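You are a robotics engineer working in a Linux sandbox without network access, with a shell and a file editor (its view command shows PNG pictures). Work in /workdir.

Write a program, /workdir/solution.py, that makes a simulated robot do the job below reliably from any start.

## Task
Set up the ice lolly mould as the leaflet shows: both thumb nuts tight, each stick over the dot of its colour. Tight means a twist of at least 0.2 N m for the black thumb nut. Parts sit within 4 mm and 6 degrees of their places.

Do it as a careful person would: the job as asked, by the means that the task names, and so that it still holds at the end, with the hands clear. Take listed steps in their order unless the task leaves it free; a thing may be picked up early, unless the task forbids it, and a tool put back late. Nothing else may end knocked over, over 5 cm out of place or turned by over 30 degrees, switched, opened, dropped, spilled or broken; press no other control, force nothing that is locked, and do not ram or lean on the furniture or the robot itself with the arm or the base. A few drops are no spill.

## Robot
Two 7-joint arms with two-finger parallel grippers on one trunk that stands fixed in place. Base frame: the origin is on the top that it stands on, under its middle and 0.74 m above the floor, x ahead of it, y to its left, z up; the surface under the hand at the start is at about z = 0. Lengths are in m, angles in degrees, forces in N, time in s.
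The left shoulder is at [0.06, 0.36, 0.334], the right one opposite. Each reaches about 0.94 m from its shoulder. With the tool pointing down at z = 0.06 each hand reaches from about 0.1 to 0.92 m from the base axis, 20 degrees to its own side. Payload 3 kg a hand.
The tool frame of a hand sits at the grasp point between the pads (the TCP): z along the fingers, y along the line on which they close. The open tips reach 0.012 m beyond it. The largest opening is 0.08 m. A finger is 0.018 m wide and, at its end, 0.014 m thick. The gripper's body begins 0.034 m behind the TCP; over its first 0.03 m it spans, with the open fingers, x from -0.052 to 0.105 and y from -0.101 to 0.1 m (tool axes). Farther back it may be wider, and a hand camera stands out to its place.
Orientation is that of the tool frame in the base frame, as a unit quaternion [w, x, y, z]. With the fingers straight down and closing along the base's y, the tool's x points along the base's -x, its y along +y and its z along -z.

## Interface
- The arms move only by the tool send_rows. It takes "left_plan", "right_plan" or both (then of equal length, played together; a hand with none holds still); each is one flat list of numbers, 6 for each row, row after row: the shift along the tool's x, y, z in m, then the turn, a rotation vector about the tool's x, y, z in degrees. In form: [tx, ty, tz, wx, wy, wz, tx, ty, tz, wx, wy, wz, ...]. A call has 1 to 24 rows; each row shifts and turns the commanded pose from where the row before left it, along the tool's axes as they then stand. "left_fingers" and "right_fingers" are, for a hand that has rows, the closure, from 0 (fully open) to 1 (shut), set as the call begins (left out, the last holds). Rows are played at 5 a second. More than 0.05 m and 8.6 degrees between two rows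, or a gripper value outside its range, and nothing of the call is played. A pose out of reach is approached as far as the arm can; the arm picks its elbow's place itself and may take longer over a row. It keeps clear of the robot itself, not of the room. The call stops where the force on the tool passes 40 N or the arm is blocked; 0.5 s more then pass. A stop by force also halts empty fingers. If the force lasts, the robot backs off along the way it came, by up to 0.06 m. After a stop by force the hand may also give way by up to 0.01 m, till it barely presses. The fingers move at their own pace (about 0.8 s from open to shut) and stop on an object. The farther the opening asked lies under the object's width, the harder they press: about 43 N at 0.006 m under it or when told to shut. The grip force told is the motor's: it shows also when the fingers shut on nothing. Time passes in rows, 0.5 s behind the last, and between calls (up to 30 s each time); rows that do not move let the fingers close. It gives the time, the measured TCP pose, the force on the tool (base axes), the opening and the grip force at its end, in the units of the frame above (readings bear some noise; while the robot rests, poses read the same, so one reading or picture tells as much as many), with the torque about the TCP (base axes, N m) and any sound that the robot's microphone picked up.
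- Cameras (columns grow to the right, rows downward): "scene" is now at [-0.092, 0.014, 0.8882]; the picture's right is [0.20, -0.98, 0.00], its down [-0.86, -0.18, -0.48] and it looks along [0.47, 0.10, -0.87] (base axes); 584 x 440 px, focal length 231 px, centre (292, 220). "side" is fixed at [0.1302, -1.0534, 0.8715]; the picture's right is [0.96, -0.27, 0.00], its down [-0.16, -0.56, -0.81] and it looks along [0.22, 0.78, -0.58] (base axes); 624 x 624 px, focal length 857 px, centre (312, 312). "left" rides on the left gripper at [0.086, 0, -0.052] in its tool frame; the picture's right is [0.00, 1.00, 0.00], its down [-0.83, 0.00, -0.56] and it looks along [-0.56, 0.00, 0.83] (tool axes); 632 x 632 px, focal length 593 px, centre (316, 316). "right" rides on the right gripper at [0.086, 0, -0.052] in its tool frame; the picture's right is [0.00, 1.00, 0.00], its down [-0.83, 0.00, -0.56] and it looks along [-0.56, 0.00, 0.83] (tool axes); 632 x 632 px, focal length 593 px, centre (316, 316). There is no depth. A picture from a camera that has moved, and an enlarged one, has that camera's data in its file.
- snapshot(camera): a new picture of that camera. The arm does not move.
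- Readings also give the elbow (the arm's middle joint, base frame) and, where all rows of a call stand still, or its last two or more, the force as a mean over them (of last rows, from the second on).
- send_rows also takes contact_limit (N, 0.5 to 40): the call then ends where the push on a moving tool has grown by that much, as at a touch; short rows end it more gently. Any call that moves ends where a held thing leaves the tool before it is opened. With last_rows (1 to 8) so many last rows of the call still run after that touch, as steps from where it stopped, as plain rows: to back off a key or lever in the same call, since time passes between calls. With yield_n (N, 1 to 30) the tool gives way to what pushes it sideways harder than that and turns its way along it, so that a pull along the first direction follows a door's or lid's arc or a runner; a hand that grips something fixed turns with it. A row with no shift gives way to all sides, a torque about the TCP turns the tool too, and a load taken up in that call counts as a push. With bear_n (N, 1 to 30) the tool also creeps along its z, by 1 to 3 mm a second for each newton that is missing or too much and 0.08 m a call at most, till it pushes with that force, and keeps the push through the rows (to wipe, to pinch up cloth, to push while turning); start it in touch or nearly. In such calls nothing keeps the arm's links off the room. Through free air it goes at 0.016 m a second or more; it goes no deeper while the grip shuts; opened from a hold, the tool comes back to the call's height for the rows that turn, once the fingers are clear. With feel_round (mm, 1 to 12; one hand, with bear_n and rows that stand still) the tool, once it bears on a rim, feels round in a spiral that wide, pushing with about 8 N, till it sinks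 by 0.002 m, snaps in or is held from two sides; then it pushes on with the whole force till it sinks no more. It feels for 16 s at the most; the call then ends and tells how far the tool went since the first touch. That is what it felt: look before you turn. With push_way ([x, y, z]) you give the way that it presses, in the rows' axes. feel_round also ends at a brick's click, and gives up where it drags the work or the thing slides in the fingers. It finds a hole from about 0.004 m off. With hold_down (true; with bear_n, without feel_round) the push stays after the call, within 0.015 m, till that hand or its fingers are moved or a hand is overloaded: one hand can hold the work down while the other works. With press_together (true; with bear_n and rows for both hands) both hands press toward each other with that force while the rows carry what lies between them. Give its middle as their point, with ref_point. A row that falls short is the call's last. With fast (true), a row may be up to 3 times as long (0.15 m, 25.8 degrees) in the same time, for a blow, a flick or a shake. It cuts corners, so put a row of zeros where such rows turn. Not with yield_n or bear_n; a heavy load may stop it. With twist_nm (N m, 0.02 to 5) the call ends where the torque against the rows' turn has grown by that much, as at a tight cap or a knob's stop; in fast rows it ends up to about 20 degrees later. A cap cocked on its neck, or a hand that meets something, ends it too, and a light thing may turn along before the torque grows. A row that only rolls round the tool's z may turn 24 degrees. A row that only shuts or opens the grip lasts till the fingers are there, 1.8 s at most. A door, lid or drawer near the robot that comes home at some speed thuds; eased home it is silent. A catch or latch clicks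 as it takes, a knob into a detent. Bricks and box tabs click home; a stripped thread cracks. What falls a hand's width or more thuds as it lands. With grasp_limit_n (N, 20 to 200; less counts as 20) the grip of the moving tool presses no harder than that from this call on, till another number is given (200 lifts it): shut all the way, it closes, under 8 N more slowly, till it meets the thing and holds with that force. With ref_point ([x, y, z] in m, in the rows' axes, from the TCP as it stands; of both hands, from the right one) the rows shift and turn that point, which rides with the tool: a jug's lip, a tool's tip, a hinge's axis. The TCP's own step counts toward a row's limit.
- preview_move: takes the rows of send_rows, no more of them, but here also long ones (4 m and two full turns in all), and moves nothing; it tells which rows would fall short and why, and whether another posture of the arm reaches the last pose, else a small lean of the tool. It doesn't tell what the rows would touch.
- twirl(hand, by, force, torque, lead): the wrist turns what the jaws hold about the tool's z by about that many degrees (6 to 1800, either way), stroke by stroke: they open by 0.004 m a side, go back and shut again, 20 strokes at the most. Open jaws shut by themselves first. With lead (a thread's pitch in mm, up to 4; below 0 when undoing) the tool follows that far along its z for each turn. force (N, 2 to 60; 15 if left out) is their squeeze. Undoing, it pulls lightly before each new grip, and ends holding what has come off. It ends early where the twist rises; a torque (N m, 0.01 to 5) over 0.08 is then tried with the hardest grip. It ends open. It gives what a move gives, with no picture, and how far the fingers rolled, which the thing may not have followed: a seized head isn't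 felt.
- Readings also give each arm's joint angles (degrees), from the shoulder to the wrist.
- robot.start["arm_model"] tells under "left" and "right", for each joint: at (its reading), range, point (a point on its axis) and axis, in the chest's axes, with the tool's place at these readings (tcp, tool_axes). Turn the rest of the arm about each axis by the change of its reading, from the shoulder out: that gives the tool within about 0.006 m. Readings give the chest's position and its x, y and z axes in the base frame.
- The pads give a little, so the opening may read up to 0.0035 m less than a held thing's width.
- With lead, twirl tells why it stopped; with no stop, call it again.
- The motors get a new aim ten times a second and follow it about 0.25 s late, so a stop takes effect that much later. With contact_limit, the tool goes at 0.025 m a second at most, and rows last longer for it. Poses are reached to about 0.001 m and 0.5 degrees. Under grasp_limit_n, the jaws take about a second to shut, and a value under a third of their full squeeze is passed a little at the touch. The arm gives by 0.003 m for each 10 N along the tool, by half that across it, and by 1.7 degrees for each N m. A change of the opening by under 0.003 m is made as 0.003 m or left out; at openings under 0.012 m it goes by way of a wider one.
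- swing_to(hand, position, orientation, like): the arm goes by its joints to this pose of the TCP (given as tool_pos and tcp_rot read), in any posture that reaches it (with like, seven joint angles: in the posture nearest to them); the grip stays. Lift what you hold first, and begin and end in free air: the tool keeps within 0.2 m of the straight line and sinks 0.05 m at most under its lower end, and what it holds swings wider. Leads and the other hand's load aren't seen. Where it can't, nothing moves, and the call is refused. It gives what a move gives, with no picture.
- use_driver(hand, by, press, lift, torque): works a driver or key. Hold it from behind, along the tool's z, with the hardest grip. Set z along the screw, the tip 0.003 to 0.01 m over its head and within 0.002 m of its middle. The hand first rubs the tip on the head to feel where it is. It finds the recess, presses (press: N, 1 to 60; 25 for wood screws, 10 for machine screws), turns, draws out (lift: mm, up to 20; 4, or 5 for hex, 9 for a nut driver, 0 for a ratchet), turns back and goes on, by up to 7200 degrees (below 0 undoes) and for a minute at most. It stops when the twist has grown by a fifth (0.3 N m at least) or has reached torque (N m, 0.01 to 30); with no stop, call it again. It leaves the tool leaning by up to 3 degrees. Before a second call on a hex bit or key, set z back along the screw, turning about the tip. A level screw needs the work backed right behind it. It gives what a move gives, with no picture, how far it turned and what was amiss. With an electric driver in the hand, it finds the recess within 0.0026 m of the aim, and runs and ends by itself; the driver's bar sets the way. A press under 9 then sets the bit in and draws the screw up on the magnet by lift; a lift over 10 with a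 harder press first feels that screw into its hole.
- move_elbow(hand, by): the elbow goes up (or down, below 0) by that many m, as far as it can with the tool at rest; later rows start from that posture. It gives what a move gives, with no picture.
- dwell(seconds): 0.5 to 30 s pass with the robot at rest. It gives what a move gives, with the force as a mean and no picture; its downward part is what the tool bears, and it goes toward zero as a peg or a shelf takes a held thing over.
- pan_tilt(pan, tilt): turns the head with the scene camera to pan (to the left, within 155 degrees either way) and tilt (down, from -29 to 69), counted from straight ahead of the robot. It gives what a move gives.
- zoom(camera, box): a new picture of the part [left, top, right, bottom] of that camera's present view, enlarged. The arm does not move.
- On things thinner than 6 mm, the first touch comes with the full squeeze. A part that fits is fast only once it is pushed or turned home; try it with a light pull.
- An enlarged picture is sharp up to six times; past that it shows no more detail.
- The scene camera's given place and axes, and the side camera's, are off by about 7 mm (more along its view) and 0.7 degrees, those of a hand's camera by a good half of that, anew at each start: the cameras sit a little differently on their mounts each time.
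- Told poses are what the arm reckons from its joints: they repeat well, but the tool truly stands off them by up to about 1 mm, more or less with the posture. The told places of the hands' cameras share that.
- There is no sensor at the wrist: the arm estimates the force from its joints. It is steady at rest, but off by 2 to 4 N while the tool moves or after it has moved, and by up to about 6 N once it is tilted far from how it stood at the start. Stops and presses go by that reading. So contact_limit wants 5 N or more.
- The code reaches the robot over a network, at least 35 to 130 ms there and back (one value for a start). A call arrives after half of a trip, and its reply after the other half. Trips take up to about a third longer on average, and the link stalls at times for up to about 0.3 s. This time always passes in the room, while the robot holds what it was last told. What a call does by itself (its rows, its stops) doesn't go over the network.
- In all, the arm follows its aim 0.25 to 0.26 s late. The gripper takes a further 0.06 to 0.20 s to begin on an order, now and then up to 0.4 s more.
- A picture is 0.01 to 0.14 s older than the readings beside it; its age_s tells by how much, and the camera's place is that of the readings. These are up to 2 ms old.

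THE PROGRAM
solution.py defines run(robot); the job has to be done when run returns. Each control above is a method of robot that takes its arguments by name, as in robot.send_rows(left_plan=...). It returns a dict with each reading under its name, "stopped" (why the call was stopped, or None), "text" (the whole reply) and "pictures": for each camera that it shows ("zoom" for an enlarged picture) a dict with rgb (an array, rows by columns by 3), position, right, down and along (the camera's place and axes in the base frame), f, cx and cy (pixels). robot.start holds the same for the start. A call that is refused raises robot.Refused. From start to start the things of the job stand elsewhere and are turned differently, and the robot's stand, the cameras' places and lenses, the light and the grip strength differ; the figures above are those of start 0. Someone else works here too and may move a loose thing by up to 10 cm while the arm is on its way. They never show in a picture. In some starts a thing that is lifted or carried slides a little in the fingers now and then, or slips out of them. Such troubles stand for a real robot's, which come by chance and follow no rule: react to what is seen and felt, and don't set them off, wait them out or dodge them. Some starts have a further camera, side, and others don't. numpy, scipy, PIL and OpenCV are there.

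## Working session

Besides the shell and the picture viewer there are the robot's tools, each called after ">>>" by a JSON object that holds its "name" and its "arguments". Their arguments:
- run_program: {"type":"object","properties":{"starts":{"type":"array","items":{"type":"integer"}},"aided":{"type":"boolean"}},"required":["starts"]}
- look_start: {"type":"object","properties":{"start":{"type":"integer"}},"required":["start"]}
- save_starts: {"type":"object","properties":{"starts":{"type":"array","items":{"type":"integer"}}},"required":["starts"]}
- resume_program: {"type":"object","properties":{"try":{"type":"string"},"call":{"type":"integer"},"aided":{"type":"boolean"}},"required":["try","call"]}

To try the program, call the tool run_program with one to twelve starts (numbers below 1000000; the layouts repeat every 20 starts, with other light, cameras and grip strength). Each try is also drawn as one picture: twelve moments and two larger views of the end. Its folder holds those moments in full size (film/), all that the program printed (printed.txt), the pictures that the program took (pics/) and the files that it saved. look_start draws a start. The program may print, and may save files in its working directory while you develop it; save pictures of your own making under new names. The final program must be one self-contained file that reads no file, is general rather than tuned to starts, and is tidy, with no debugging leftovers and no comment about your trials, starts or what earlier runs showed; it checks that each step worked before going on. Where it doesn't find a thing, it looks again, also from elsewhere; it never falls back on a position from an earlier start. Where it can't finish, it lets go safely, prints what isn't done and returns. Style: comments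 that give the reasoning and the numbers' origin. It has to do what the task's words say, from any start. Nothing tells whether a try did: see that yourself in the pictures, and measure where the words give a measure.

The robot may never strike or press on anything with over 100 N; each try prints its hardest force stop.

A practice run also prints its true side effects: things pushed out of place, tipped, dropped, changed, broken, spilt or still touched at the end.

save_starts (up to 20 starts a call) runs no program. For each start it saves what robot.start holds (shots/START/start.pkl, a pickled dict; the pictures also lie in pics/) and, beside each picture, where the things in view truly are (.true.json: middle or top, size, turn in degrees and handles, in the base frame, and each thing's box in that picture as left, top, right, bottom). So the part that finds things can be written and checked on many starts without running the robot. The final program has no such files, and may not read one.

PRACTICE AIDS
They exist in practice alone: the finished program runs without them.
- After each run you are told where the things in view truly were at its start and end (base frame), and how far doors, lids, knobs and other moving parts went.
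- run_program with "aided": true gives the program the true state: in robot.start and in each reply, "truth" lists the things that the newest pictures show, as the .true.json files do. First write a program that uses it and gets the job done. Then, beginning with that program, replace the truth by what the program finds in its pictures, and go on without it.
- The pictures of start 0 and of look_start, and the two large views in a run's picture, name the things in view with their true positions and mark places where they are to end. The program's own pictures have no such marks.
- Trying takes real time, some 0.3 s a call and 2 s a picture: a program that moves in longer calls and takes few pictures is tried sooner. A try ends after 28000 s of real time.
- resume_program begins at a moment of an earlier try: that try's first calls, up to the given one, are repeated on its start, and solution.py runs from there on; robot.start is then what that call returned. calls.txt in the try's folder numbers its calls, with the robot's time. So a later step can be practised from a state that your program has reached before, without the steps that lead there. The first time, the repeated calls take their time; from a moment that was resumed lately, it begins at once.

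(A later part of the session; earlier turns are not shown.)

```bash
cd /workdir && cat src/p3_arm.py src/p4_plan.py
```

```text
# ---------------------------------------------------------------- the arms

BENCH = ((-0.08, -0.9), (0.76, 0.9))    # the most that the table can span, from the arms' feet on
DOWN = pose(pitch=180)                  # the tool with its fingers straight down
# The hand camera as drawn: 0.0864 m out, 0.052 m back, leaning in by 34.2 degrees.
LEAN = 34.22
MOUNT = pose(0.0864, 0, -0.052, pitch=-LEAN) @ pose(yaw=90)
# Shoulder to elbow to wrist to TCP with all joints at zero, from arm_model's points.
UPPER_ARM, FOREARM = np.array([0.0825, 0, 0.316]), np.array([-0.0825, 0, 0.384])
WRIST = np.array([-0.088, 0, 0.207])
OPEN = 0.08


class Trouble(Exception):
    """A step did not work out; it may be tried again after a new look."""


class Slip(Trouble):
    """A part has left the fingers."""

    def __init__(self, thing):
        super().__init__(f"the {thing.shape.name} slipped out of the fingers")
        self.thing = thing


class Refusal(Trouble):
    """The robot would not begin a move."""


def finger_solids(gap):
    """The fingers as the hand camera sees them, in the tool's frame."""
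    return [np.array([(x, side * (gap / 2 + y), z) for x in (-0.0105, 0.0105)
                      for y, z in ((0, 0.013), (0.016, 0.013), (0, -0.034), (0.034, -0.034))])
            for side in (-1, 1)]


@functools.cache
def hand_boxes(gap):
    """Low and high corners of boxes around the hand, in the tool's frame."""
    g = gap / 2
    return np.array([
        ((-0.009, g, -0.010), (0.009, g + 0.015, 0.012)),           # finger tips
        ((-0.009, -g - 0.015, -0.010), (0.009, -g, 0.012)),
        ((-0.011, g, -0.034), (0.011, g + 0.026, -0.010)),          # finger roots
        ((-0.011, -g - 0.026, -0.034), (0.011, -g, -0.010)),
        ((-0.023, -0.102, -0.070), (0.023, 0.102, -0.034)),         # palm
        ((-0.032, -0.102, -0.100), (0.032, 0.102, -0.070)),
        ((-0.052, -0.025, -0.125), (0.118, 0.025, -0.042)),         # camera and its clamp
        ((-0.047, -0.095, -0.160), (0.047, 0.095, -0.100))])        # last link


def balls(a, b, radius):
    """Balls (x, y, z, radius) that fill a rod from a to b."""
    span = np.subtract(b, a)
    count = int(norm(span) / 0.03) + 2
    rod = np.full((count, 4), radius)
    rod[:, :3] = a + np.arange(count)[:, None] / (count - 1) * span
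    return rod


# The head's mast leans back from a bracket on a round foot between the arms.
MAST = np.vstack([balls((0, 0, 0.11), (-0.16, 0, 0.85), 0.025),
                  balls((-0.08, 0, 0.08), (0.04, 0, 0.08), 0.036),
                  balls((0, 0, 0.01), (0, 0, 0.04), 0.055)])


class Arm:
    def __init__(self, robot, readings, side):
        self.robot, self.readings, self.side = robot, readings, side
        model = robot.start["arm_model"][side]
        self.shoulder = np.add(robot.start["chest position"], model["point"][0])
        self.column = balls(self.shoulder * (1, 1, 0), self.shoulder, 0.069)
        self.low, self.high = np.array(model["range"], float).T
        self.out = 1 if side == "left" else -1
        # The left arm is the right one's mirror image: its rolling joints count backwards.
        self.signs = np.where(np.arange(7) % 2, 1, -self.out)
        self.mount = MOUNT
        self.barred = []            # poses that the robot would not or could not reach
        self.aim = self.tool        # the commanded pose, from which rows count
        self.held = self.grip = None
        self.grasp = None           # the tool in the held part's frame, as last measured
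        # Out to its own side and high, where it hides nothing, and with the bulge of
        # its shoulder turned away from where the other arm may have to reach.
        self.rest = np.array([30.0, -15, -95, 116, -15, 75, 0])

    def read(self, name):
        return np.array(self.readings[f"{self.side}_{name}"], float)

    @property
    def tool(self):
        return rigid(Rotation.from_quat(np.roll(self.read("tcp_rot"), -1)).as_matrix(),
                     self.read("tool_pos"))

    @property
    def joints(self):
        return self.read("joint angles")

    @property
    def gap(self):
        return float(self.read("finger_gap"))

    def forward(self, joints):
        """The tool's pose at these joint angles, and balls that fill the moving links."""
        q = joints * self.signs
        R = turn(2, q[0]) @ turn(1, q[1]) @ turn(2, q[2])
        elbow = self.shoulder + R @ UPPER_ARM
        R = R @ turn(1, q[3])
        wrist, elbow_axis = elbow + R @ FOREARM, R[:, 1]
        R = R @ turn(2, q[4]) @ turn(1, q[5])
        tool = rigid(R @ turn(2, q[6]), wrist + R @ WRIST)
        return tool, np.vstack([balls(elbow - 0.05 * elbow_axis, elbow + 0.05 * elbow_axis, 0.065),
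                                balls(elbow, wrist, 0.07),
                                balls(wrist - 0.055 * R[:, 1], wrist + 0.055 * R[:, 1], 0.055),
                                balls(*apply(tool, [(0, 0, -0.17), (0, 0, -0.25)]), 0.05)])

    def postures(self, tool):
        """All joint angles that reach a pose, in closed form for each angle of joint 7."""
        q7 = np.arange(self.low[6], self.high[6], 1.5) * self.signs[6]
        R6 = tool[:3, :3] @ turn(2, -q7)
        span = tool[:3, 3] - R6 @ WRIST - self.shoulder
        with np.errstate(invalid="ignore"):
            # The span from shoulder to wrist sets the elbow by the law of cosines.
            bend = np.arccos(((span ** 2).sum(1) - UPPER_ARM @ UPPER_ARM - FOREARM @ FOREARM)
                             / (2 * norm(UPPER_ARM) * norm(FOREARM)))
            q4 = np.degrees(bend + np.arctan2(*UPPER_ARM[::2]) - np.arctan2(*FOREARM[::2]))
            # Joints 5 and 6 turn that span as the hand sees it into the forearm's.
            u = turn(1, -q4) @ UPPER_ARM + FOREARM
            v = np.einsum("nji,nj->ni", R6, span)
            first = np.arcsin(-v[:, 1] / u[:, 0])
            found = []
            for q5 in (first, np.pi - first):
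                q6 = np.arctan2(u[:, 0] * np.cos(q5), u[:, 2]) - np.arctan2(v[:, 0], v[:, 2])
                q5, q6 = np.degrees([q5, q6])
                R = R6 @ turn(1, -q6) @ turn(2, -q5) @ turn(1, -q4)
                q1, q2, q3 = np.degrees([np.arctan2(R[:, 1, 2], R[:, 0, 2]), np.arccos(R[:, 2, 2]),
                                         np.arctan2(R[:, 2, 1], -R[:, 2, 0])])
                found += [np.stack([q1, q2, q3, q4, q5, q6, q7], 1),
                          np.stack([q1 + 180, -q2, q3 + 180, q4, q5, q6, q7], 1)]
            q = np.vstack(found) * self.signs
            q[:, :6] = (q[:, :6] + 180) % 360 - 180
        return q[np.isfinite(q).all(1)]

    def strain(self, q):
        """How awkward postures are: near a joint's end, stretched, or twisted."""
        room = np.minimum(q - self.low, self.high - q)
        room[..., 3] = np.minimum(room[..., 3], q[..., 3] - 30)     # straight at 27 degrees
        room[..., 5] = np.minimum(room[..., 5], q[..., 5] + 5)      # wrist singular at 0
        cost = (((16 - room).clip(0) / 8) ** 2).sum(-1)
        cost += (q[..., 2] / 70) ** 2 + (q[..., 4] / 110) ** 2 + ((100 - q[..., 3]).clip(0) / 40) ** 2
        return np.where(room.min(-1) > 5, cost, np.inf)

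    def body(self, joints):
        """Balls that fill the whole arm in a posture."""
        q = joints * self.signs
        R = turn(2, q[0]) @ turn(1, q[1])
        tool, links = self.forward(joints)
        return np.vstack([self.column, links,
                          balls(self.shoulder - 0.08 * R[:, 1], self.shoulder + 0.08 * R[:, 1], 0.07),
                          balls(self.shoulder, self.shoulder + R @ turn(2, q[2]) @ UPPER_ARM, 0.07),
                          balls(*apply(tool, [(0, 0, -0.07), (0, 0, -0.1)]), 0.11)])

    def call(self, control, **arguments):
        """Send a control and keep its readings.  Notices a part that has gone."""
        try:
            reply = getattr(self.robot, control)(**arguments)
        except self.robot.Refused as refusal:
            raise Refusal(f"{control} was refused: {refusal}") from None
        self.readings.update(reply)
        if self.held and (self.gap < 0.3 * self.grip.width or "left the tool" in (reply["stopped"] or "")):
            thing, self.held, self.aim = self.held, None, self.tool
            thing.pose = self.tool @ inv(self.grasp)
            raise Slip(thing)
        return reply

    def rows(self, start, end, count):
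        """Equal rows along the straight line between two poses."""
        step = rotvec(inv(start) @ end) / count
        shift = (end[:3, 3] - start[:3, 3]) / count
        R, spin = start[:3, :3], Rotation.from_rotvec(step, degrees=True).as_matrix()
        rows = []
        for _ in range(count):
            rows += [*map(float, shift @ R), *map(float, step)]
            R = R @ spin
        return rows

    def can_go(self, *poses):
        """Whether the robot itself finds these straight moves in reach."""
        path = [self.aim, *poses]
        rows = sum((self.rows(a, b, 4) for a, b in zip(path, poses)), [])
        return "fall short" not in self.robot.preview_move(**{f"{self.side}_plan": rows})["text"]

    def line(self, goal, speed=0.15, touch=None, pace=7):
        """Go straight to a pose, turning by pace a row at the most.
        With touch (N), stop at a contact and return False."""
        distance, angle = apart(self.aim, goal)
        left = int(max(1, np.ceil(distance / (0.2 * speed)), np.ceil(angle / pace)))   # 0.2 s a row
        limit = {"contact_limit": touch} if touch else {}
        while left:
            start, count = self.aim, min(left, 24)
            rows = self.rows(start, goal, left)[:6 * count]
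            reply = self.call("send_rows", **{f"{self.side}_plan": rows}, **limit)
            for row in np.reshape(rows, (-1, 6)):
                self.aim = self.aim @ nudge(row)
            left -= count
            if touch and reply["stopped"] and "as much as was asked" in reply["stopped"]:
                # The commanded pose stays on the line, as far along as the tool got.
                way = goal[:3, 3] - start[:3, 3]
                done = np.clip((self.tool - start)[:3, 3] @ way / (way @ way + 1e-12), 0, 1)
                self.aim = blend(start, goal, done)
                return False
            self.check(reply, goal)
        return True

    def swing(self, joints, halvings=3):
        """Go by the joints to a posture; in two halves, where one swing won't do."""
        start, goal = self.joints, self.forward(joints)[0]
        path = np.array([self.forward(q)[0][:3, 3] for q in np.linspace(start, joints, 9)])
        # swing_to's own bounds are 0.2 m off the line and 0.05 m down.
        if not halvings or (norm(path - np.linspace(path[0], path[-1], 9), axis=1).max() < 0.16
                            and path[:, 2].min() > path[[0, -1], 2].min() - 0.04):
            try:
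                reply = self.call("swing_to", hand=self.side, position=goal[:3, 3].tolist(), like=joints.tolist(),
                                  orientation=np.roll(Rotation.from_matrix(goal[:3, :3]).as_quat(), 1).tolist())
                self.aim = goal
                self.check(reply, goal)
                return
            except Refusal:
                if not halvings:
                    raise
        self.swing((start + joints) / 2, halvings - 1)
        self.swing(joints, halvings - 1)

    def check(self, reply, goal):
        """Make sure that the tool has followed its aim; if not, that goal is not tried again."""
        if reply["stopped"] or not near(self.tool, self.aim, 0.008, 3):
            self.aim = self.tool
            self.barred.append(goal)
            raise Trouble(f"the {self.side} arm fell short: {reply['stopped']}")

    def fingers(self, gap, force=200):
        """Drive the fingers to an opening; 200 N stands for no limit."""
        self.call("send_rows", grasp_limit_n=force,
                  **{f"{self.side}_plan": [0.0] * 6,
                     f"{self.side}_fingers": float(np.clip(1 - gap / OPEN, 0, 1))})

    def look(self):
        # A picture is older than its readings, so let the arm come to rest first.
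        self.call("send_rows", **{f"{self.side}_plan": [0.0] * 6})
        return View(self.robot.snapshot(camera=self.side)["pictures"][self.side], self)


# ---------------------------------------------------------------- planning moves

CORNERS = grid((0, 1), (0, 1), (0, 1))


def outside(boxes, points):
    """Each point's distance from the nearest of the boxes."""
    p, boxes = np.ascontiguousarray(points.T), boxes[..., None]
    beyond = np.maximum(np.maximum(boxes[:, 0] - p, p - boxes[:, 1]), 0)
    return np.sqrt((beyond ** 2).sum(1).min(0))


def box_room(boxes, where, clutter):
    """The least distance of boxes from the clutter, up to 0.03 m, and their corners."""
    corners = apply(where, np.where(CORNERS[:, None], boxes[:, 0], boxes[:, 1]).reshape(-1, 3))
    low, high = corners.min(0) - 0.03, corners.max(0) + 0.03
    close = clutter[slice(*np.searchsorted(clutter[:, 1], (low[1], high[1])))]
    close = close[(close[:, 2] > low[2]) & (close[:, 0] > low[0]) & (close[:, 0] < high[0])]
    return outside(boxes, (close - where[:3, 3]) @ where[:3, :3]).min(initial=0.03), corners


def load_room(shape, where, clutter):
    return box_room(shape.box[None], where, clutter)[0]


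class Bench:
    """What stands where, and how the arms get about without touching it."""

    def __init__(self, robot):
        self.robot = robot
        readings = dict(robot.start)
        self.arms = [Arm(robot, readings, side) for side in ("left", "right")]
        self.things = []
        self.wall = 0.6         # how far ahead the arms may go; cautious until it is measured
        # What of the robot stands still while one arm works.  The controller wants
        # about 0.01 m between its own links.
        self.still = {arm: np.vstack([MAST, self.other(arm).body(self.other(arm).rest)])
                      + (0, 0, 0, 0.01) for arm in self.arms}

    def other(self, arm):
        return self.arms[arm is self.arms[0]]

    def all(self, *shapes):
        return [thing for thing in self.things if thing.shape in shapes]

    def held(self):
        return [arm.held for arm in self.arms if arm.held]

    def clutter(self, but=()):
        """Points on everything that the hand must not touch, in the order of their y."""
        but = [*but, *self.held()]
        points = np.vstack([np.zeros((0, 3))] + [apply(thing.pose, thing.shape.skin)
                                                 for thing in self.things if thing not in but])
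        return np.asfortranarray(points[np.argsort(points[:, 1])])

    def floor(self, points):
        """The height of the table, or of the board on it, under each point."""
        height = np.zeros(np.shape(points)[:-1])
        for board in self.all(TRAY, HOLDER):
            over = np.abs(apply(inv(board.pose), points)) < board.shape.box[1]
            height = np.where(over[..., 0] & over[..., 1], BOARD_Z, height)
        return height

    def hand_room(self, tool, gap, clutter):
        """The hand's least distance from things, table and wall, counted up to 0.03 m."""
        room, corners = box_room(hand_boxes(gap), tool, clutter)
        return min(room, (corners[:, 2] - self.floor(corners)).min(), self.wall - corners[:, 0].max())

    def own_room(self, arm, tool, gap):
        """The hand's least distance from the rest of the robot."""
        spots = np.vstack([self.still[arm], arm.column + (0, 0, 0, 0.01)])
        return (outside(hand_boxes(gap), apply(inv(tool), spots[:, :3])) - spots[:, 3]).min()

    def link_room(self, arm, joints, clutter):
        """The least distance of the arm's links from all of these."""
        links = arm.forward(joints)[1]
        low, high = links[:, :3].min(0) - 0.11, links[:, :3].max(0) + 0.11
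        close = clutter[(clutter[:, 2] > low[2]) & (clutter[:, 0] < high[0])]
        spots = np.vstack([self.still[arm], np.c_[close, np.zeros(len(close))]])
        gaps = cdist(links[:, :3], spots[:, :3]) - links[:, 3:] - spots[:, 3]
        return min(gaps.min(), (links[:, 2] - links[:, 3]).min(),
                   self.wall - (links[:, 0] + links[:, 3]).max())

    def reach(self, arm, poses, gap, clutter):
        """The cost of going straight through these poses, and the posture to begin in."""
        if (any(self.hand_room(tool, gap, clutter) < 0.0004 for tool in poses[::-1])
                or any(near(tool, barred, 0.01, 5) for barred in arm.barred for tool in poses)):
            return np.inf, None
        own = min(self.own_room(arm, tool, gap) for tool in poses)
        if own < 0 or not np.isfinite(arm.strain(arm.postures(poses[-1]))).any():
            return np.inf, None
        q = arm.postures(poses[0])
        cost = arm.strain(q)
        chain, cost = [q[cost < 10]], cost[cost < 10]
        for tool in poses[1:]:      # the arm takes the nearest posture; a jump means there is none
            q = arm.postures(tool)
            if not len(q) or not np.isfinite(cost).any():
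                return np.inf, None
            q = q[cdist(chain[-1], q).argmin(1)]
            jump = np.abs(q - chain[-1]).max(1)
            cost = np.maximum(cost, arm.strain(q) + ((jump - 25).clip(0) / 10) ** 2)
            chain.append(q)
        best = np.inf, None
        cost = cost + (max(0, 0.04 - own) / 0.02) ** 2
        for i in np.argsort(cost)[::2]:
            if cost[i] > min(best[0] - 0.1, 10):
                break
            links = min(self.link_room(arm, q[i], clutter) for q in (chain[0], chain[-1]))
            total = cost[i] + (max(0, 0.04 - links) / 0.02) ** 2
            if links > 0.005 and total < best[0]:
                best = total, chain[0][i]
        return best

    def room_at(self, arm, joints, clutter):
        """The least distance of arm, hand and load from anything, in one posture."""
        tool = arm.forward(joints)[0]
        return min(self.hand_room(tool, arm.gap, clutter), self.own_room(arm, tool, arm.gap),
                   self.link_room(arm, joints, clutter),
                   load_room(arm.held.shape, tool @ inv(arm.grasp), clutter) if arm.held else 1)

    def route(self, arm, goal, refused):
        """Postures to swing through, so that the way to the goal is clear."""
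        clutter, start = self.clutter(), arm.joints

        def clear(a, b, margin):
            if any(np.abs(np.r_[a, b] - swing).max() < 12 for swing in refused):
                return False
            count = max(12, int(np.abs(b - a)[:6].max() / 4))
            return all(self.room_at(arm, a + k / count * (b - a), clutter) >= margin
                       for k in sorted(range(1, count), key=lambda k: k % 4))

        # Leaning the shoulder back lifts the hand and bending the elbow draws it in.
        # The arm's turn, its stretch and the hand's roll may each be done early or late.
        vias = []
        for (lift, bend), (turned, stretched), rolled, twist in itertools.product(
                ((0, 0), (15, 0), (20, 20), (15, -15), (30, 0), (0, -25), (40, 25), (30, -20)),
                ((0.5, 0.5), (0.5, 0.2), (0.5, 0.8), (0.25, 0.25), (0.75, 0.75), (0, 0), (1, 1)),
                (0.5, 1, 0), (1, 0)):
            via = start + np.array([turned, stretched] * 3 + [rolled]) * (goal - start)
            via = via * (1, 1, twist, 1, twist, 1, 1) + (0, -lift, 0, bend, 0, lift - bend, 0)
            if np.isfinite(arm.strain(via)):
                vias.append(via)
        most = min(0.028, *(self.room_at(arm, q, clutter) for q in (start, goal)))
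        for margin in (most - 0.003, min(most - 0.003, 0.008)):
            if clear(start, goal, margin):
                return [goal]
            firsts, lasts = [], []
            for via in vias:
                first, last = clear(start, via, margin), clear(via, goal, margin)
                if first and last:
                    return [via, goal]
                firsts, lasts = firsts + [via] * first, lasts + [via] * last
            for first, last in itertools.product(firsts[::4], lasts[::4]):
                if clear(first, last, margin):
                    return [first, last, goal]
        return None

    def stand_off(self, arm, joints):
        """A posture like this one, 0.045 m or more from the mast and the other arm.
        Closer than that, swing_to may find no way, while straight moves still do."""
        tool, clutter = arm.forward(joints)[0], self.clutter()
        best, most = joints, self.own_room(arm, tool, arm.gap)
        for yaw in range(0, 360, 30) if most < 0.045 else ():
            aside = pose(*turn(2, yaw) @ (0.06, 0, 0.02)) @ tool
            q = min(arm.postures(aside), key=lambda q: norm(q - joints), default=joints)
            room = self.own_room(arm, aside, arm.gap)
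            if (room > most and np.abs(q - joints).max() < 25 and arm.strain(q) < 10
                    and self.room_at(arm, q, clutter) > 0.008):
                best, most = q, room
        return best

    def travel(self, arm, joints):
        """Swing to a posture, after the other arm has made room."""
        idle = self.other(arm)
        if np.abs(idle.joints - idle.rest)[:4].max() > 15 and joints is not arm.rest:
            self.travel(idle, idle.rest)
        here, refused = arm.joints, []
        start, goal = self.stand_off(arm, here), self.stand_off(arm, joints)
        if start is not here:
            arm.line(arm.forward(start)[0])
        while len(refused) < 5 and (route := self.route(arm, goal, refused)):
            try:
                for posture in route:
                    arm.swing(posture)
                if goal is not joints:
                    arm.line(arm.forward(joints)[0])
                return
            except Refusal:
                refused.append(np.r_[arm.joints, posture])
        arm.barred.append(arm.forward(joints)[0])
        raise Refusal(f"the {arm.side} arm has no clear way")

    def look_from(self, arm, tools):
        """A picture from the best of some tool poses, each given with a cost; or None."""
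        clutter = self.clutter()
        options = [(extra, *self.reach(arm, [tool], OPEN, clutter)) for extra, tool in tools]
        for _, cost, joints in sorted(options, key=lambda entry: entry[0] + entry[1])[:2]:
            if np.isfinite(cost) and self.room_at(arm, joints, clutter) > 0.005:
                with contextlib.suppress(Refusal):
                    self.travel(arm, joints)
                    return arm.look()
        return None

    def draw_back(self, arm):
        """Straight up and away from the wall, which a swing's arc could meet."""
        x, y, z = arm.aim[:3, 3]
        arm.line(pose(min(0, self.wall - 0.22 - x), 0, max(0, 0.36 - z)) @ arm.aim, speed=0.2)


def facing(point, yaw, pitch, distance):
    """The tool pose whose camera looks at a point from that far."""
    R = (pose(yaw=yaw) @ DOWN @ pose(pitch=pitch))[:3, :3]
    return rigid(R, point - R @ apply(MOUNT, (0, 0, distance)))
```

```bash
cd /workdir && cat src/p5_find.py
```

```text
# ---------------------------------------------------------------- finding things

# How far a fit may move a thing from its guess: x, y, z, then the turns about them.
ON_ITS_FOOT = (0.01, 0.01, 0.001, 0.1, 0.1, 8)
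UNCALIBRATED = (0.015, 0.015, 0.01, 0.5, 0.5, 8)
ANYHOW = (0.01, 0.01, 0.01, 10, 10, 10)
YAWS = {CUP: range(0, 180, 10), CUP_SIDE: range(0, 360, 6), BAR: range(0, 180, 2), NUT: range(0, 360, 30)}
SURE = 0.7      # the share of its edges that must be seen to believe in a thing


def best_fit(shape, views, rest, slack, blockers=()):
    """The one pose of a big thing that any of the views shows best, or None."""
    found = []
    for view in views:
        for guess in scan(view, shape, rest, range(0, 180, 2), 1, blockers):
            where, score = fit(shape, guess, [view], slack, 5, blockers)
            shown = view.shows(view.project(apply(where, shape.skin))).mean()
            if score > SURE and shown > 0.6:
                found.append((score * shown, where))
    return max(found, key=lambda entry: entry[0])[1] if found else None


def find_back_edge(views):
    """How far ahead the table ends, where its beige gives way to the wall's grey; or None."""
    xs, ys = np.arange(0.62, 0.85, 0.004), np.arange(-0.9, 0.9, 0.01)
    merit = np.zeros(len(xs))
    for view in views:
        points = grid(xs, ys, [0]).reshape(len(xs), -1, 3)
        before, beyond = (view.project(points + (step, 0, 0)) for step in (-0.012, 0.012))
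        seen = view.shows(before) & view.shows(beyond) & ~view.covered(points, view.fingers, 8)
        step = (pick(view.key("blue"), beyond) - pick(view.key("blue"), before))[..., 0]
        merit += (np.tanh(step / STEP["blue"]) * seen).sum(1)
    return xs[np.convolve(merit, np.ones(5), "same").argmax()] if merit.max() > 15 else None     # 0.15 m of it


def find_leaflet(scene, views):
    """The leaflet: roughly as the one big patch of print, then by its white border."""
    def on_sheet(up, across):
        return np.stack([0.193 * up, across, 0.265 * up.clip(0)], 1)

    # Print has edges both ways, a table's edge only one.
    busy = np.minimum(*(cv2.blur(np.tanh(np.abs(slope) / 4), (5, 5))
                        for slope in np.gradient(scene.key("dark"))))
    up, across = grid(np.linspace(-0.15, 1.15, 14), np.linspace(-0.25, 0.25, 26)).T
    weight = np.where((np.abs(up - 0.5) < 0.5) & (np.abs(across) < 0.205), 1, -1)
    places = grid(np.arange(0.35, 0.7, 0.01), np.arange(-0.6, 0.6, 0.01), [0])
    merit = pick(busy, scene.project(places[:, None] + on_sheet(up, across)))[..., 0] @ weight

    # Pairs of points 0.008 m to either side of the lower half of its border.
    border, ways = along(np.array([(0, 0.21), (0, -0.21), (0.33, -0.21), (0.33, 0.21)]), 0.015)
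    pairs = [(border + step * ways[:, ::-1] * (-1, 1))[border[:, 0] < 0.16] for step in (0.008, -0.008)]
    pairs = np.array([on_sheet(side[:, 0] / 0.33, side[:, 1]) for side in pairs])
    shifts = np.arange(-0.07, 0.071, 0.007)
    poses = [pose(*places[merit.argmax()] + (x, y, 0), yaw)
             for x, y, yaw in grid(shifts, shifts, range(-12, 13, 3))]
    points = np.array([apply(where, pairs) for where in poses])
    merit = np.zeros(len(poses))
    for view in views:
        uv = view.project(points)
        seen = (view.shows(uv) & ~view.covered(points, view.fingers, 3)).all(1)
        paper, table = (pick(view.key("blue"), uv[:, k])[..., 0] for k in (0, 1))
        merit += (np.tanh((paper - table) / STEP["blue"]) * seen).sum(1)
    return poses[merit.argmax()]


def brightness(view, where, points):
    """Grey values at points of a thing, in rising order (one NaN if none is seen)."""
    grey = np.sort(view.colours(apply(where, points)).mean(1))
    return grey if len(grey) else np.array([np.nan])


def looks_right(shape, where, view):
    """Whether the colours at a fitted pose are those of the part, not just the edges."""
    if view.aspect(shape, where) is CUP_SIDE:       # a mirror has no colour of its own
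        return True
    if shape is CUP:        # the inside mirrors itself and is black, but for some streaks
        inside = brightness(view, where, grid(np.linspace(-0.008, 0.008, 5),
                                              np.linspace(-0.018, 0.018, 9), [0]))
        around = brightness(view, where, along(ring(0.02, 0.031, 0.015, 0), 0.005)[0])
        return len(inside) > 25 and np.percentile(inside, 30) < 0.4 * np.percentile(around, 70)
    if shape is NUT:
        disc = ring(0.009, 0.009, 0.009, -0.005)
        face = brightness(view, where, disc)
        around = brightness(view, pose(*apply(where, shape.middle)), ring(0.026, 0.026, 0.026, 0))
        return (len(face) > 12 and np.percentile(face, 75) < 0.65 * np.percentile(around, 80)
                and view.share(apply(where, disc), "blue") < 0.5)       # as the holder's pockets are
    if shape is BAR:        # a much purer blue than the cup holder's
        rgb = view.colours(apply(where, grid(np.linspace(-0.13, 0.13, 27), (-0.01, 0.01), [-0.004])))
        return len(rgb) > 8 and np.median((rgb[:, 2] - rgb[:, 0]) / (rgb[:, 2] + 1)) > 0.4
    return view.share(apply(where, grid([0], [0], np.linspace(-0.085, -0.005, 16))), shape.key) > 0.35


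class Scout(Bench):
    """Finds the things on the bench."""

    def __init__(self, robot):
        super().__init__(robot)
        self.frame = self.dots = self.ends = None
        self.lost = []          # parts that are not where they were last seen
        self.searched = []      # shapes and places for which a close look found nothing
        self.lookouts = itertools.cycle([(0.35, 0), (0.32, 0.04), (0.28, -0.05)])

    def blockers(self, but=()):
        """The solids that may hide something or be taken for it."""
        but = [*but, *self.held()]
        return [solid for thing in self.things if thing not in but
                and thing.shape not in (TRAY, HOLDER) for solid in thing.solids()]

    def overhead(self):
        """Pictures straight down on the whole bench, each time from other places."""
        # From 0.62 m a picture spans 0.66 m, so every spot is in two of them.
        x, shift = next(self.lookouts)
        views = [self.look_from(arm, [(0, facing((x, y * arm.out + shift, 0), 0, LEAN, 0.62))])
                 for arm in self.arms for y in (0.62, 0.37, 0.12)]
        return [view for view in views if view]

    def view_of(self, arm, point, yaw, distance, pitches=(0, 15, -15)):
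        """A picture of a point from about this side, or None if the arm can't get there."""
        return self.look_from(arm, [(abs(off) / 50 + abs(pitch - pitches[0]) / 15,
                                     facing(point, yaw + off, pitch, distance))
                                    for off in (0, -25, 25) for pitch in pitches])

    def calibrate(self, arm, overhead, skew):
        """Find how this hand's camera sits, from pictures of the frame all around.

        An error of the mount turns with the hand while the frame stays put, which
        tells the two apart.  Returns the pictures.
        """
        frame = self.frame
        middle = apply(frame.pose, (0, 0, DECK_Z))
        sides = sorted((heading(frame.pose) + skew + k * 90 + 45 * arm.out + 180) % 360 - 180 - 45 * arm.out
                       for k in range(4))
        views = [self.view_of(arm, middle, yaw, 0.29) for yaw in sides]    # all of it in view
        views = [view for view in views if view]
        rough = [(np.c_[np.eye(2), -view.tool[:2, :2]], guess[:2, 3]) for view in views
                 for guess in scan(view, FRAME, pose(), [heading(frame.pose)], 1, around=(*middle[:2], 0.05))]
        score = 0
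        if len(rough) > 1:
            x = np.linalg.lstsq(*map(np.concatenate, zip(*rough)), rcond=None)[0]
            frame.pose[:2, 3], arm.mount = x[:2], pose(*x[2:]) @ arm.mount
            for _ in range(2):
                start = arm.mount

                def place(x):
                    arm.mount = start @ nudge(x[3:])
                    return frame.pose @ pose(x[0], x[1], 0, x[2])

                # The mounts are off by some 4 mm and 0.4 degrees, more along the view.
                frame.pose, score = settle(FRAME, views + overhead, place,
                                           (0.01, 0.01, 2, 0.004, 0.004, 0.008, 0.5, 0.5, 0.5), 20)
        log('calibrated', arm.side, (1000 * (inv(MOUNT) @ arm.mount)[:3, 3]).round(1), round(score, 2))  #DEV
        if score < 0.8:
            arm.mount = MOUNT
            raise Trouble(f"the {arm.side} camera could not be calibrated on the frame")
        return views

    def read_dots(self, views):
        """The dots' colours in the order of PLACES; they are on one long side only."""
        votes = {side: np.zeros((len(PLACES), len(COLOURS))) for side in (-1, 1)}
        for view, side in itertools.product(views, votes):
            if side * apply(inv(self.frame.pose), view.camera[:3, 3])[1] < DOT_Y + 0.025:
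                continue
            for i, x in enumerate(PLACES):
                dot, paper = (view.colours(apply(self.frame.pose, grid(x + np.array(steps), [side * DOT_Y], [DOT_Z])))
                              for steps in ((-0.003, 0, 0.003), (-0.017, -0.013, 0.013, 0.017)))
                if len(dot) and len(paper):     # the white around a dot takes the colour cast out
                    rgb = np.median(dot, 0) / (np.median(paper, 0) + 1)
                    votes[side][i] += [np.clip(KEYS[colour](*rgb) - 0.08, 0, 0.5) for colour in COLOURS]
        # Through the open side other things show, but no colour at all six places.
        votes = max(votes.values(), key=lambda v: v.max(1).min())
        self.dots = [COLOURS[k] for k in votes.argmax(1)]
        log('dots', self.dots, np.sort(votes)[:, -2:].T.round(2).tolist())  #DEV
        if not votes.max(1).all() or any(self.dots.count(c) != COUNTS[STICKS[c]] for c in COLOURS):
            raise Trouble("the dots on the frame could not be read")

    def table_ends(self, views):
        """How far the table goes to the right and left, by its colour."""
        ends = []
        for arm in self.arms[::-1]:
            own = [view for view in views if view.arm is arm]
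            xs = np.arange(0.08, 0.68, 0.01)
            rgb = np.vstack([view.colours(grid(xs, np.arange(-0.4, 0.4, 0.01), [0])) for view in own])
            warmth = (rgb[:, 0] - rgb[:, 2]) / (rgb.sum(1) + 1)
            table = np.median(rgb[warmth > np.median(warmth)], 0)   # all else is grey or blue
            for y in np.arange(0.4, BENCH[1][1], 0.01) * arm.out:   # the arms' feet are on it
                rgb = np.vstack([view.colours(grid(xs, [y], [0])) for view in own])
                alike = (norm(unit(rgb) - unit(table), axis=1) < 0.04) & (rgb.sum(1) > 0.5 * table.sum())
                if alike.sum() <= 0.1 * len(rgb):
                    break
            ends.append(y)
        return ends

    def loose(self, *shapes):
        return [thing for thing in self.all(*shapes or COUNTS) if thing.seat is None and thing not in self.held()]

    def seated(self, *shapes):
        return [thing for thing in self.all(*shapes or COUNTS) if thing.seat is not None]

    def lose(self, thing):
        """Strike a part off what is known; it will be searched for."""
        self.things.remove(thing)
        self.lost.append(thing)
        self.searched = []

    def spot(self, shape, views):
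        """The poses of the parts of one shape that stand upright in the views, surest first."""
        blockers = self.blockers(but=self.loose())
        found = []
        for view in views:
            for guess, slack in self.guesses(shape, view, blockers):
                where, score = fit(shape, guess, [view], slack, 8, floor=self.floor(guess[:3, 3]) - 0.002)
                if (score > SURE and looks_right(shape, where, view)
                        and self.ends[0] < where[1, 3] < self.ends[1]):
                    found.append((score, where))
        poses = []
        for _, where in sorted(found, key=lambda entry: -entry[0]):
            if all(apart(where, known)[0] > 0.022 for known in poses):
                poses.append(where)
        return poses

    def guesses(self, shape, view, blockers):
        """Rough poses of an upright part in a picture, each with the slack of its fit."""
        if shape in STICKS.values():
            for tray in self.all(TRAY):     # a stick leans in its slot by some degrees
                for x, y in TRAY_SLOTS:
                    yield tray.pose @ pose(x, y, 0.086), (0.005, 0.005, 0.0005, 3, 3, 3)
            return
        # On a board, a cup stands 16 mm deep in a pocket and the bar lies on 10 mm rests.
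        extra = {CUP: -0.016, BAR: 0.01, NUT: 0}[shape]
        usual = BOARD_Z + extra + shape.depth
        for guess in scan(view, shape, pose(z=usual), YAWS[shape], 1 if shape is BAR else 7, blockers):
            if not self.floor(guess[:3, 3]):
                eye = view.camera[:3, 3]
                guess[:3, 3] = eye + (guess[:3, 3] - eye) * (shape.depth - eye[2]) / (usual - eye[2])
            yield guess, ON_ITS_FOOT

    def clues(self, shape, views):
        """Points at which a missing part may be, the likeliest first."""
        # A match from above goes first, a doubtful one after the place where the part was lost.
        clues = [(0.75, thing.centre) for thing in self.lost[::-1] if thing.shape is shape]
        clues += [(0.55, apply(self.frame.pose, (x, y, 0))) for x, y in grid((0, -0.1, 0.1), (-0.04, 0.04))]
        for view in views:
            if shape in STICKS.values():        # any patch of its colour
                known = [thing.centre + 1.3 * (solid - thing.centre) for thing in self.all(shape)
                         for solid in thing.solids()] + self.all(LEAFLET)[0].solids()
                patches = view.mask(known) * (view.key(shape.key) > PURITY[shape.key] / 2 * (view.rgb.max(2) + 20))
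                _, _, stats, middles = cv2.connectedComponentsWithStats(patches.astype(np.uint8))
                clues += [(np.tanh(area / 150), view.ground(uv, 0.02))      # lying, it fills 700 pixels
                          for area, uv in zip(stats[1:, cv2.CC_STAT_AREA], middles[1:]) if area > 25]
                continue
            for rest in RESTS[shape]:
                aspect = CUP_SIDE if shape is CUP and tilt(rest) > 25 else shape
                for guess in scan(view, aspect, raised(rest, BOARD_Z / 2), YAWS[aspect], 3, self.blockers()):
                    where, score = fit(shape, guess, [view], ON_ITS_FOOT, 8)
                    if looks_right(shape, where, view):     # the other views must have it at that height, too
                        where, agreed = fit(shape, where, views, (0.005, 0.005, 0.003, 5, 5, 5), 5)
                        clues.append(((score + agreed) / 2 - 0.15 * (tilt(rest) > 170), apply(where, shape.middle)))
        return [point for _, point in sorted(clues, key=lambda clue: -clue[0])
                if self.ends[0] < point[1] < self.ends[1] and BENCH[0][0] < point[0] < self.wall + 0.05
                and norm(point[:2]) > 0.06 and all(norm((point - arm.shoulder)[:2]) > 0.08 for arm in self.arms)]

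    def close_views(self, point, distance):
        """Pictures of a point from three sides, or as many as the arms can take."""
        views = {}
        arms = ([arm for arm in self.arms if arm.held]      # a part is not taken off the table
                or sorted(self.arms, key=lambda arm: abs(norm(point - arm.shoulder) - 0.56)))
        ahead = np.degrees(np.arctan2(*(point - arms[0].shoulder)[1::-1]))
        for arm, side in itertools.product(arms, (0, 100, -100, 180, 50, -50)):
            if len(views) < 3 and side not in views:
                view = self.view_of(arm, point, ahead + side, distance, (10, -5, 22))
                if view:
                    views[side] = view
        return list(views.values())

    def settled(self, shape, where):
        """The pose made exact, if the part lies flat.  How a thin part is rolled is hard to see."""
        centre = apply(where, shape.middle)
        for rest, spin in itertools.product(RESTS[shape], (0, 180)):
            rest = rest @ pose(yaw=spin)
            flat = pose(*centre[:2], self.floor(centre), heading(where @ inv(rest))) @ rest
            if norm(apply(flat, shape.corners) - apply(where, shape.corners), axis=1).max() < 0.004:
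                return flat
        return where

    def inspect(self, shape, point):
        """Look closely round a point for a part in any attitude, and note it if it is there."""
        # What was higher than a seat has fallen since.
        point = np.r_[point[:2], max(point[2], 0.02) if point[2] < 0.125 else 0.03]
        views = self.close_views(point, 0.42 if shape is BAR else 0.3)
        taken = [thing.centre for thing in self.all(shape)]
        best, most = None, 0.5
        for z in sorted((0.02, 0.055, 0.09, 0.125), key=lambda z: abs(z - point[2])) if len(views) > 1 else ():
            for guess in hunt(shape, views, np.r_[point[:2], z], taken) if most < 0.75 else ():
                where, score = fit(shape, fit(shape, guess, views, ANYHOW, 8)[0], views, ANYHOW, 4)
                # It must rest on something.  That alone tells an upturned nut from an upright one.
                lowest = apply(where, shape.corners)[:, 2].min()
                score -= min(0.1, 20 * np.abs(lowest - np.array([0, BOARD_Z, DECK_Z, RIM_Z, BAR_Z])).min())
                if (score > most and any(looks_right(shape, where, view) for view in views)
                        and all(norm(apply(where, shape.middle) - centre) > 0.012 for centre in taken)):
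                    best, most = where, score
        log('INSPECT', shape.name, (1000 * point).round(), len(views), best is not None and fmt(best), round(most, 2))  #DEV
        if best is None:
            self.searched.append((shape, point))
        else:
            self.things.append(Thing(shape, self.settled(shape, best)))

    def still_there(self, thing, views):
        """Whether a part shows at its place in one of the views that have it, if any has."""
        views = [view for view in views if len(view.colours(apply(thing.pose, thing.shape.box))) == 2]
        fits = [fit(thing.shape, thing.pose, [view], ON_ITS_FOOT, 4) for view in views]
        return not views or any(score > 0.5 and near(where, thing.pose, 0.005, 10)
                                and looks_right(thing.shape, where, view)
                                for view, (where, score) in zip(views, fits))

    def take_stock(self, views):
        """Check the loose parts against pictures from above, and search for those that are missing."""
        for thing in self.loose():
            if not self.still_there(thing, views):
                self.lose(thing)
        for shape, count in COUNTS.items():
            looks = 3 + count - len(self.all(shape))
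            for point in self.clues(shape, views) if looks > 3 else ():
                if looks and len(self.all(shape)) < count and not any(
                        kind is shape and norm((point - place)[:2]) < 0.04 for kind, place in self.searched):
                    self.robot.tag = 'inspect'  #DEV
                    self.inspect(shape, point)
                    looks -= 1
        self.lost = [thing for thing in self.lost if len(self.all(thing.shape)) < COUNTS[thing.shape]]
        log('STOCK', *[t.shape.name + fmt(t.pose) for t in self.things if t.seat is None])  #DEV

    def find_boards(self, views):
        """Locate the cup holder and the tray, which have the same outline."""
        blockers = self.blockers(but=self.loose())
        where = best_fit(HOLDER, views, pose(z=BOARD_Z), ON_ITS_FOOT, blockers)
        if where is not None:
            self.things.append(Thing(HOLDER, where))
            blockers.append(apply(where, prism(0.14, 0.155, 0, -BOARD_Z, 0)))
        where = best_fit(TRAY, views, pose(z=BOARD_Z), ON_ITS_FOOT, blockers)
        if where is not None:
            # Its slots are all toward one end: the end where the colours are.
            collars = np.array([(x, y, 0.046) for x, y in TRAY_SLOTS])
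            self.things.append(Thing(TRAY, max(where, where @ pose(yaw=180), key=lambda T: sum(
                view.share(apply(T, collars), colour) for view in views for colour in COLOURS))))

    def move_frame(self, where):
        """Note a new pose of the frame; what is seated in it goes along."""
        shift = where @ inv(self.frame.pose)
        for thing in self.things:
            if thing is self.frame or thing.seat is not None:
                thing.pose = shift @ thing.pose

    def review(self):
        """Look the bench over again, since something is not as it was."""
        views = self.close_views(self.frame.centre, 0.42) if self.held() else self.overhead()
        old, found = self.frame.pose, []
        seated = self.blockers(but=[thing for thing in self.things if thing.seat is None])
        for guess in [old] + [g for view in views for g in scan(view, FRAME, pose(), range(0, 180, 2), 1)]:
            guess = min(guess, guess @ pose(yaw=180), key=lambda T: apart(T, old)[1])
            found.append(fit(FRAME, guess, views, ON_ITS_FOOT, 8,
                             [apply(guess @ inv(old), solid) for solid in seated]))
        where, score = max(found, key=lambda entry: entry[1])
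        log('review frame', fmt(old), fmt(where), score)  #DEV
        if score > 0.5:
            self.move_frame(level(where, 0))
        if not self.held():
            boards = self.all(TRAY, HOLDER)
            self.find_boards(views)
            self.things = [thing for thing in self.things if thing not in boards or len(self.all(thing.shape)) < 2]
            self.take_stock(views)

    def survey(self, attempt):
        """Look the bench over, calibrate both hand cameras and read the dots."""
        if not attempt:
            pictures = self.robot.start["pictures"]
            edge = find_back_edge([View(pictures["scene"])] + [View(pictures[arm.side], arm) for arm in self.arms])
            # Trunking on the wall stands out 0.03 m over the table, at the height of the hands.
            self.wall = edge - 0.05 if edge else self.wall
        for arm in self.arms:
            self.draw_back(arm)
        for arm in self.arms:
            self.travel(arm, arm.rest)
        scene = View(self.robot.snapshot(camera="scene")["pictures"]["scene"])
        views = self.overhead()
        self.things = [Thing(LEAFLET, find_leaflet(scene, views))]
        where = best_fit(FRAME, views, pose(), UNCALIBRATED, self.blockers())
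        if where is None:
            raise Trouble("the mould's frame was not found")
        self.frame = Thing(FRAME, level(where, 0))
        self.things.append(self.frame)
        self.read_dots([view for arm in self.arms[::-1]
                        for view in self.calibrate(arm, [v for v in views if v.arm is arm], 15 * attempt)])
        self.ends = self.table_ends(views)
        self.find_boards(views)
        self.things += [Thing(shape, where) for shape, count in COUNTS.items()
                        for where in self.spot(shape, views)[:count]]
        self.take_stock(views)
```

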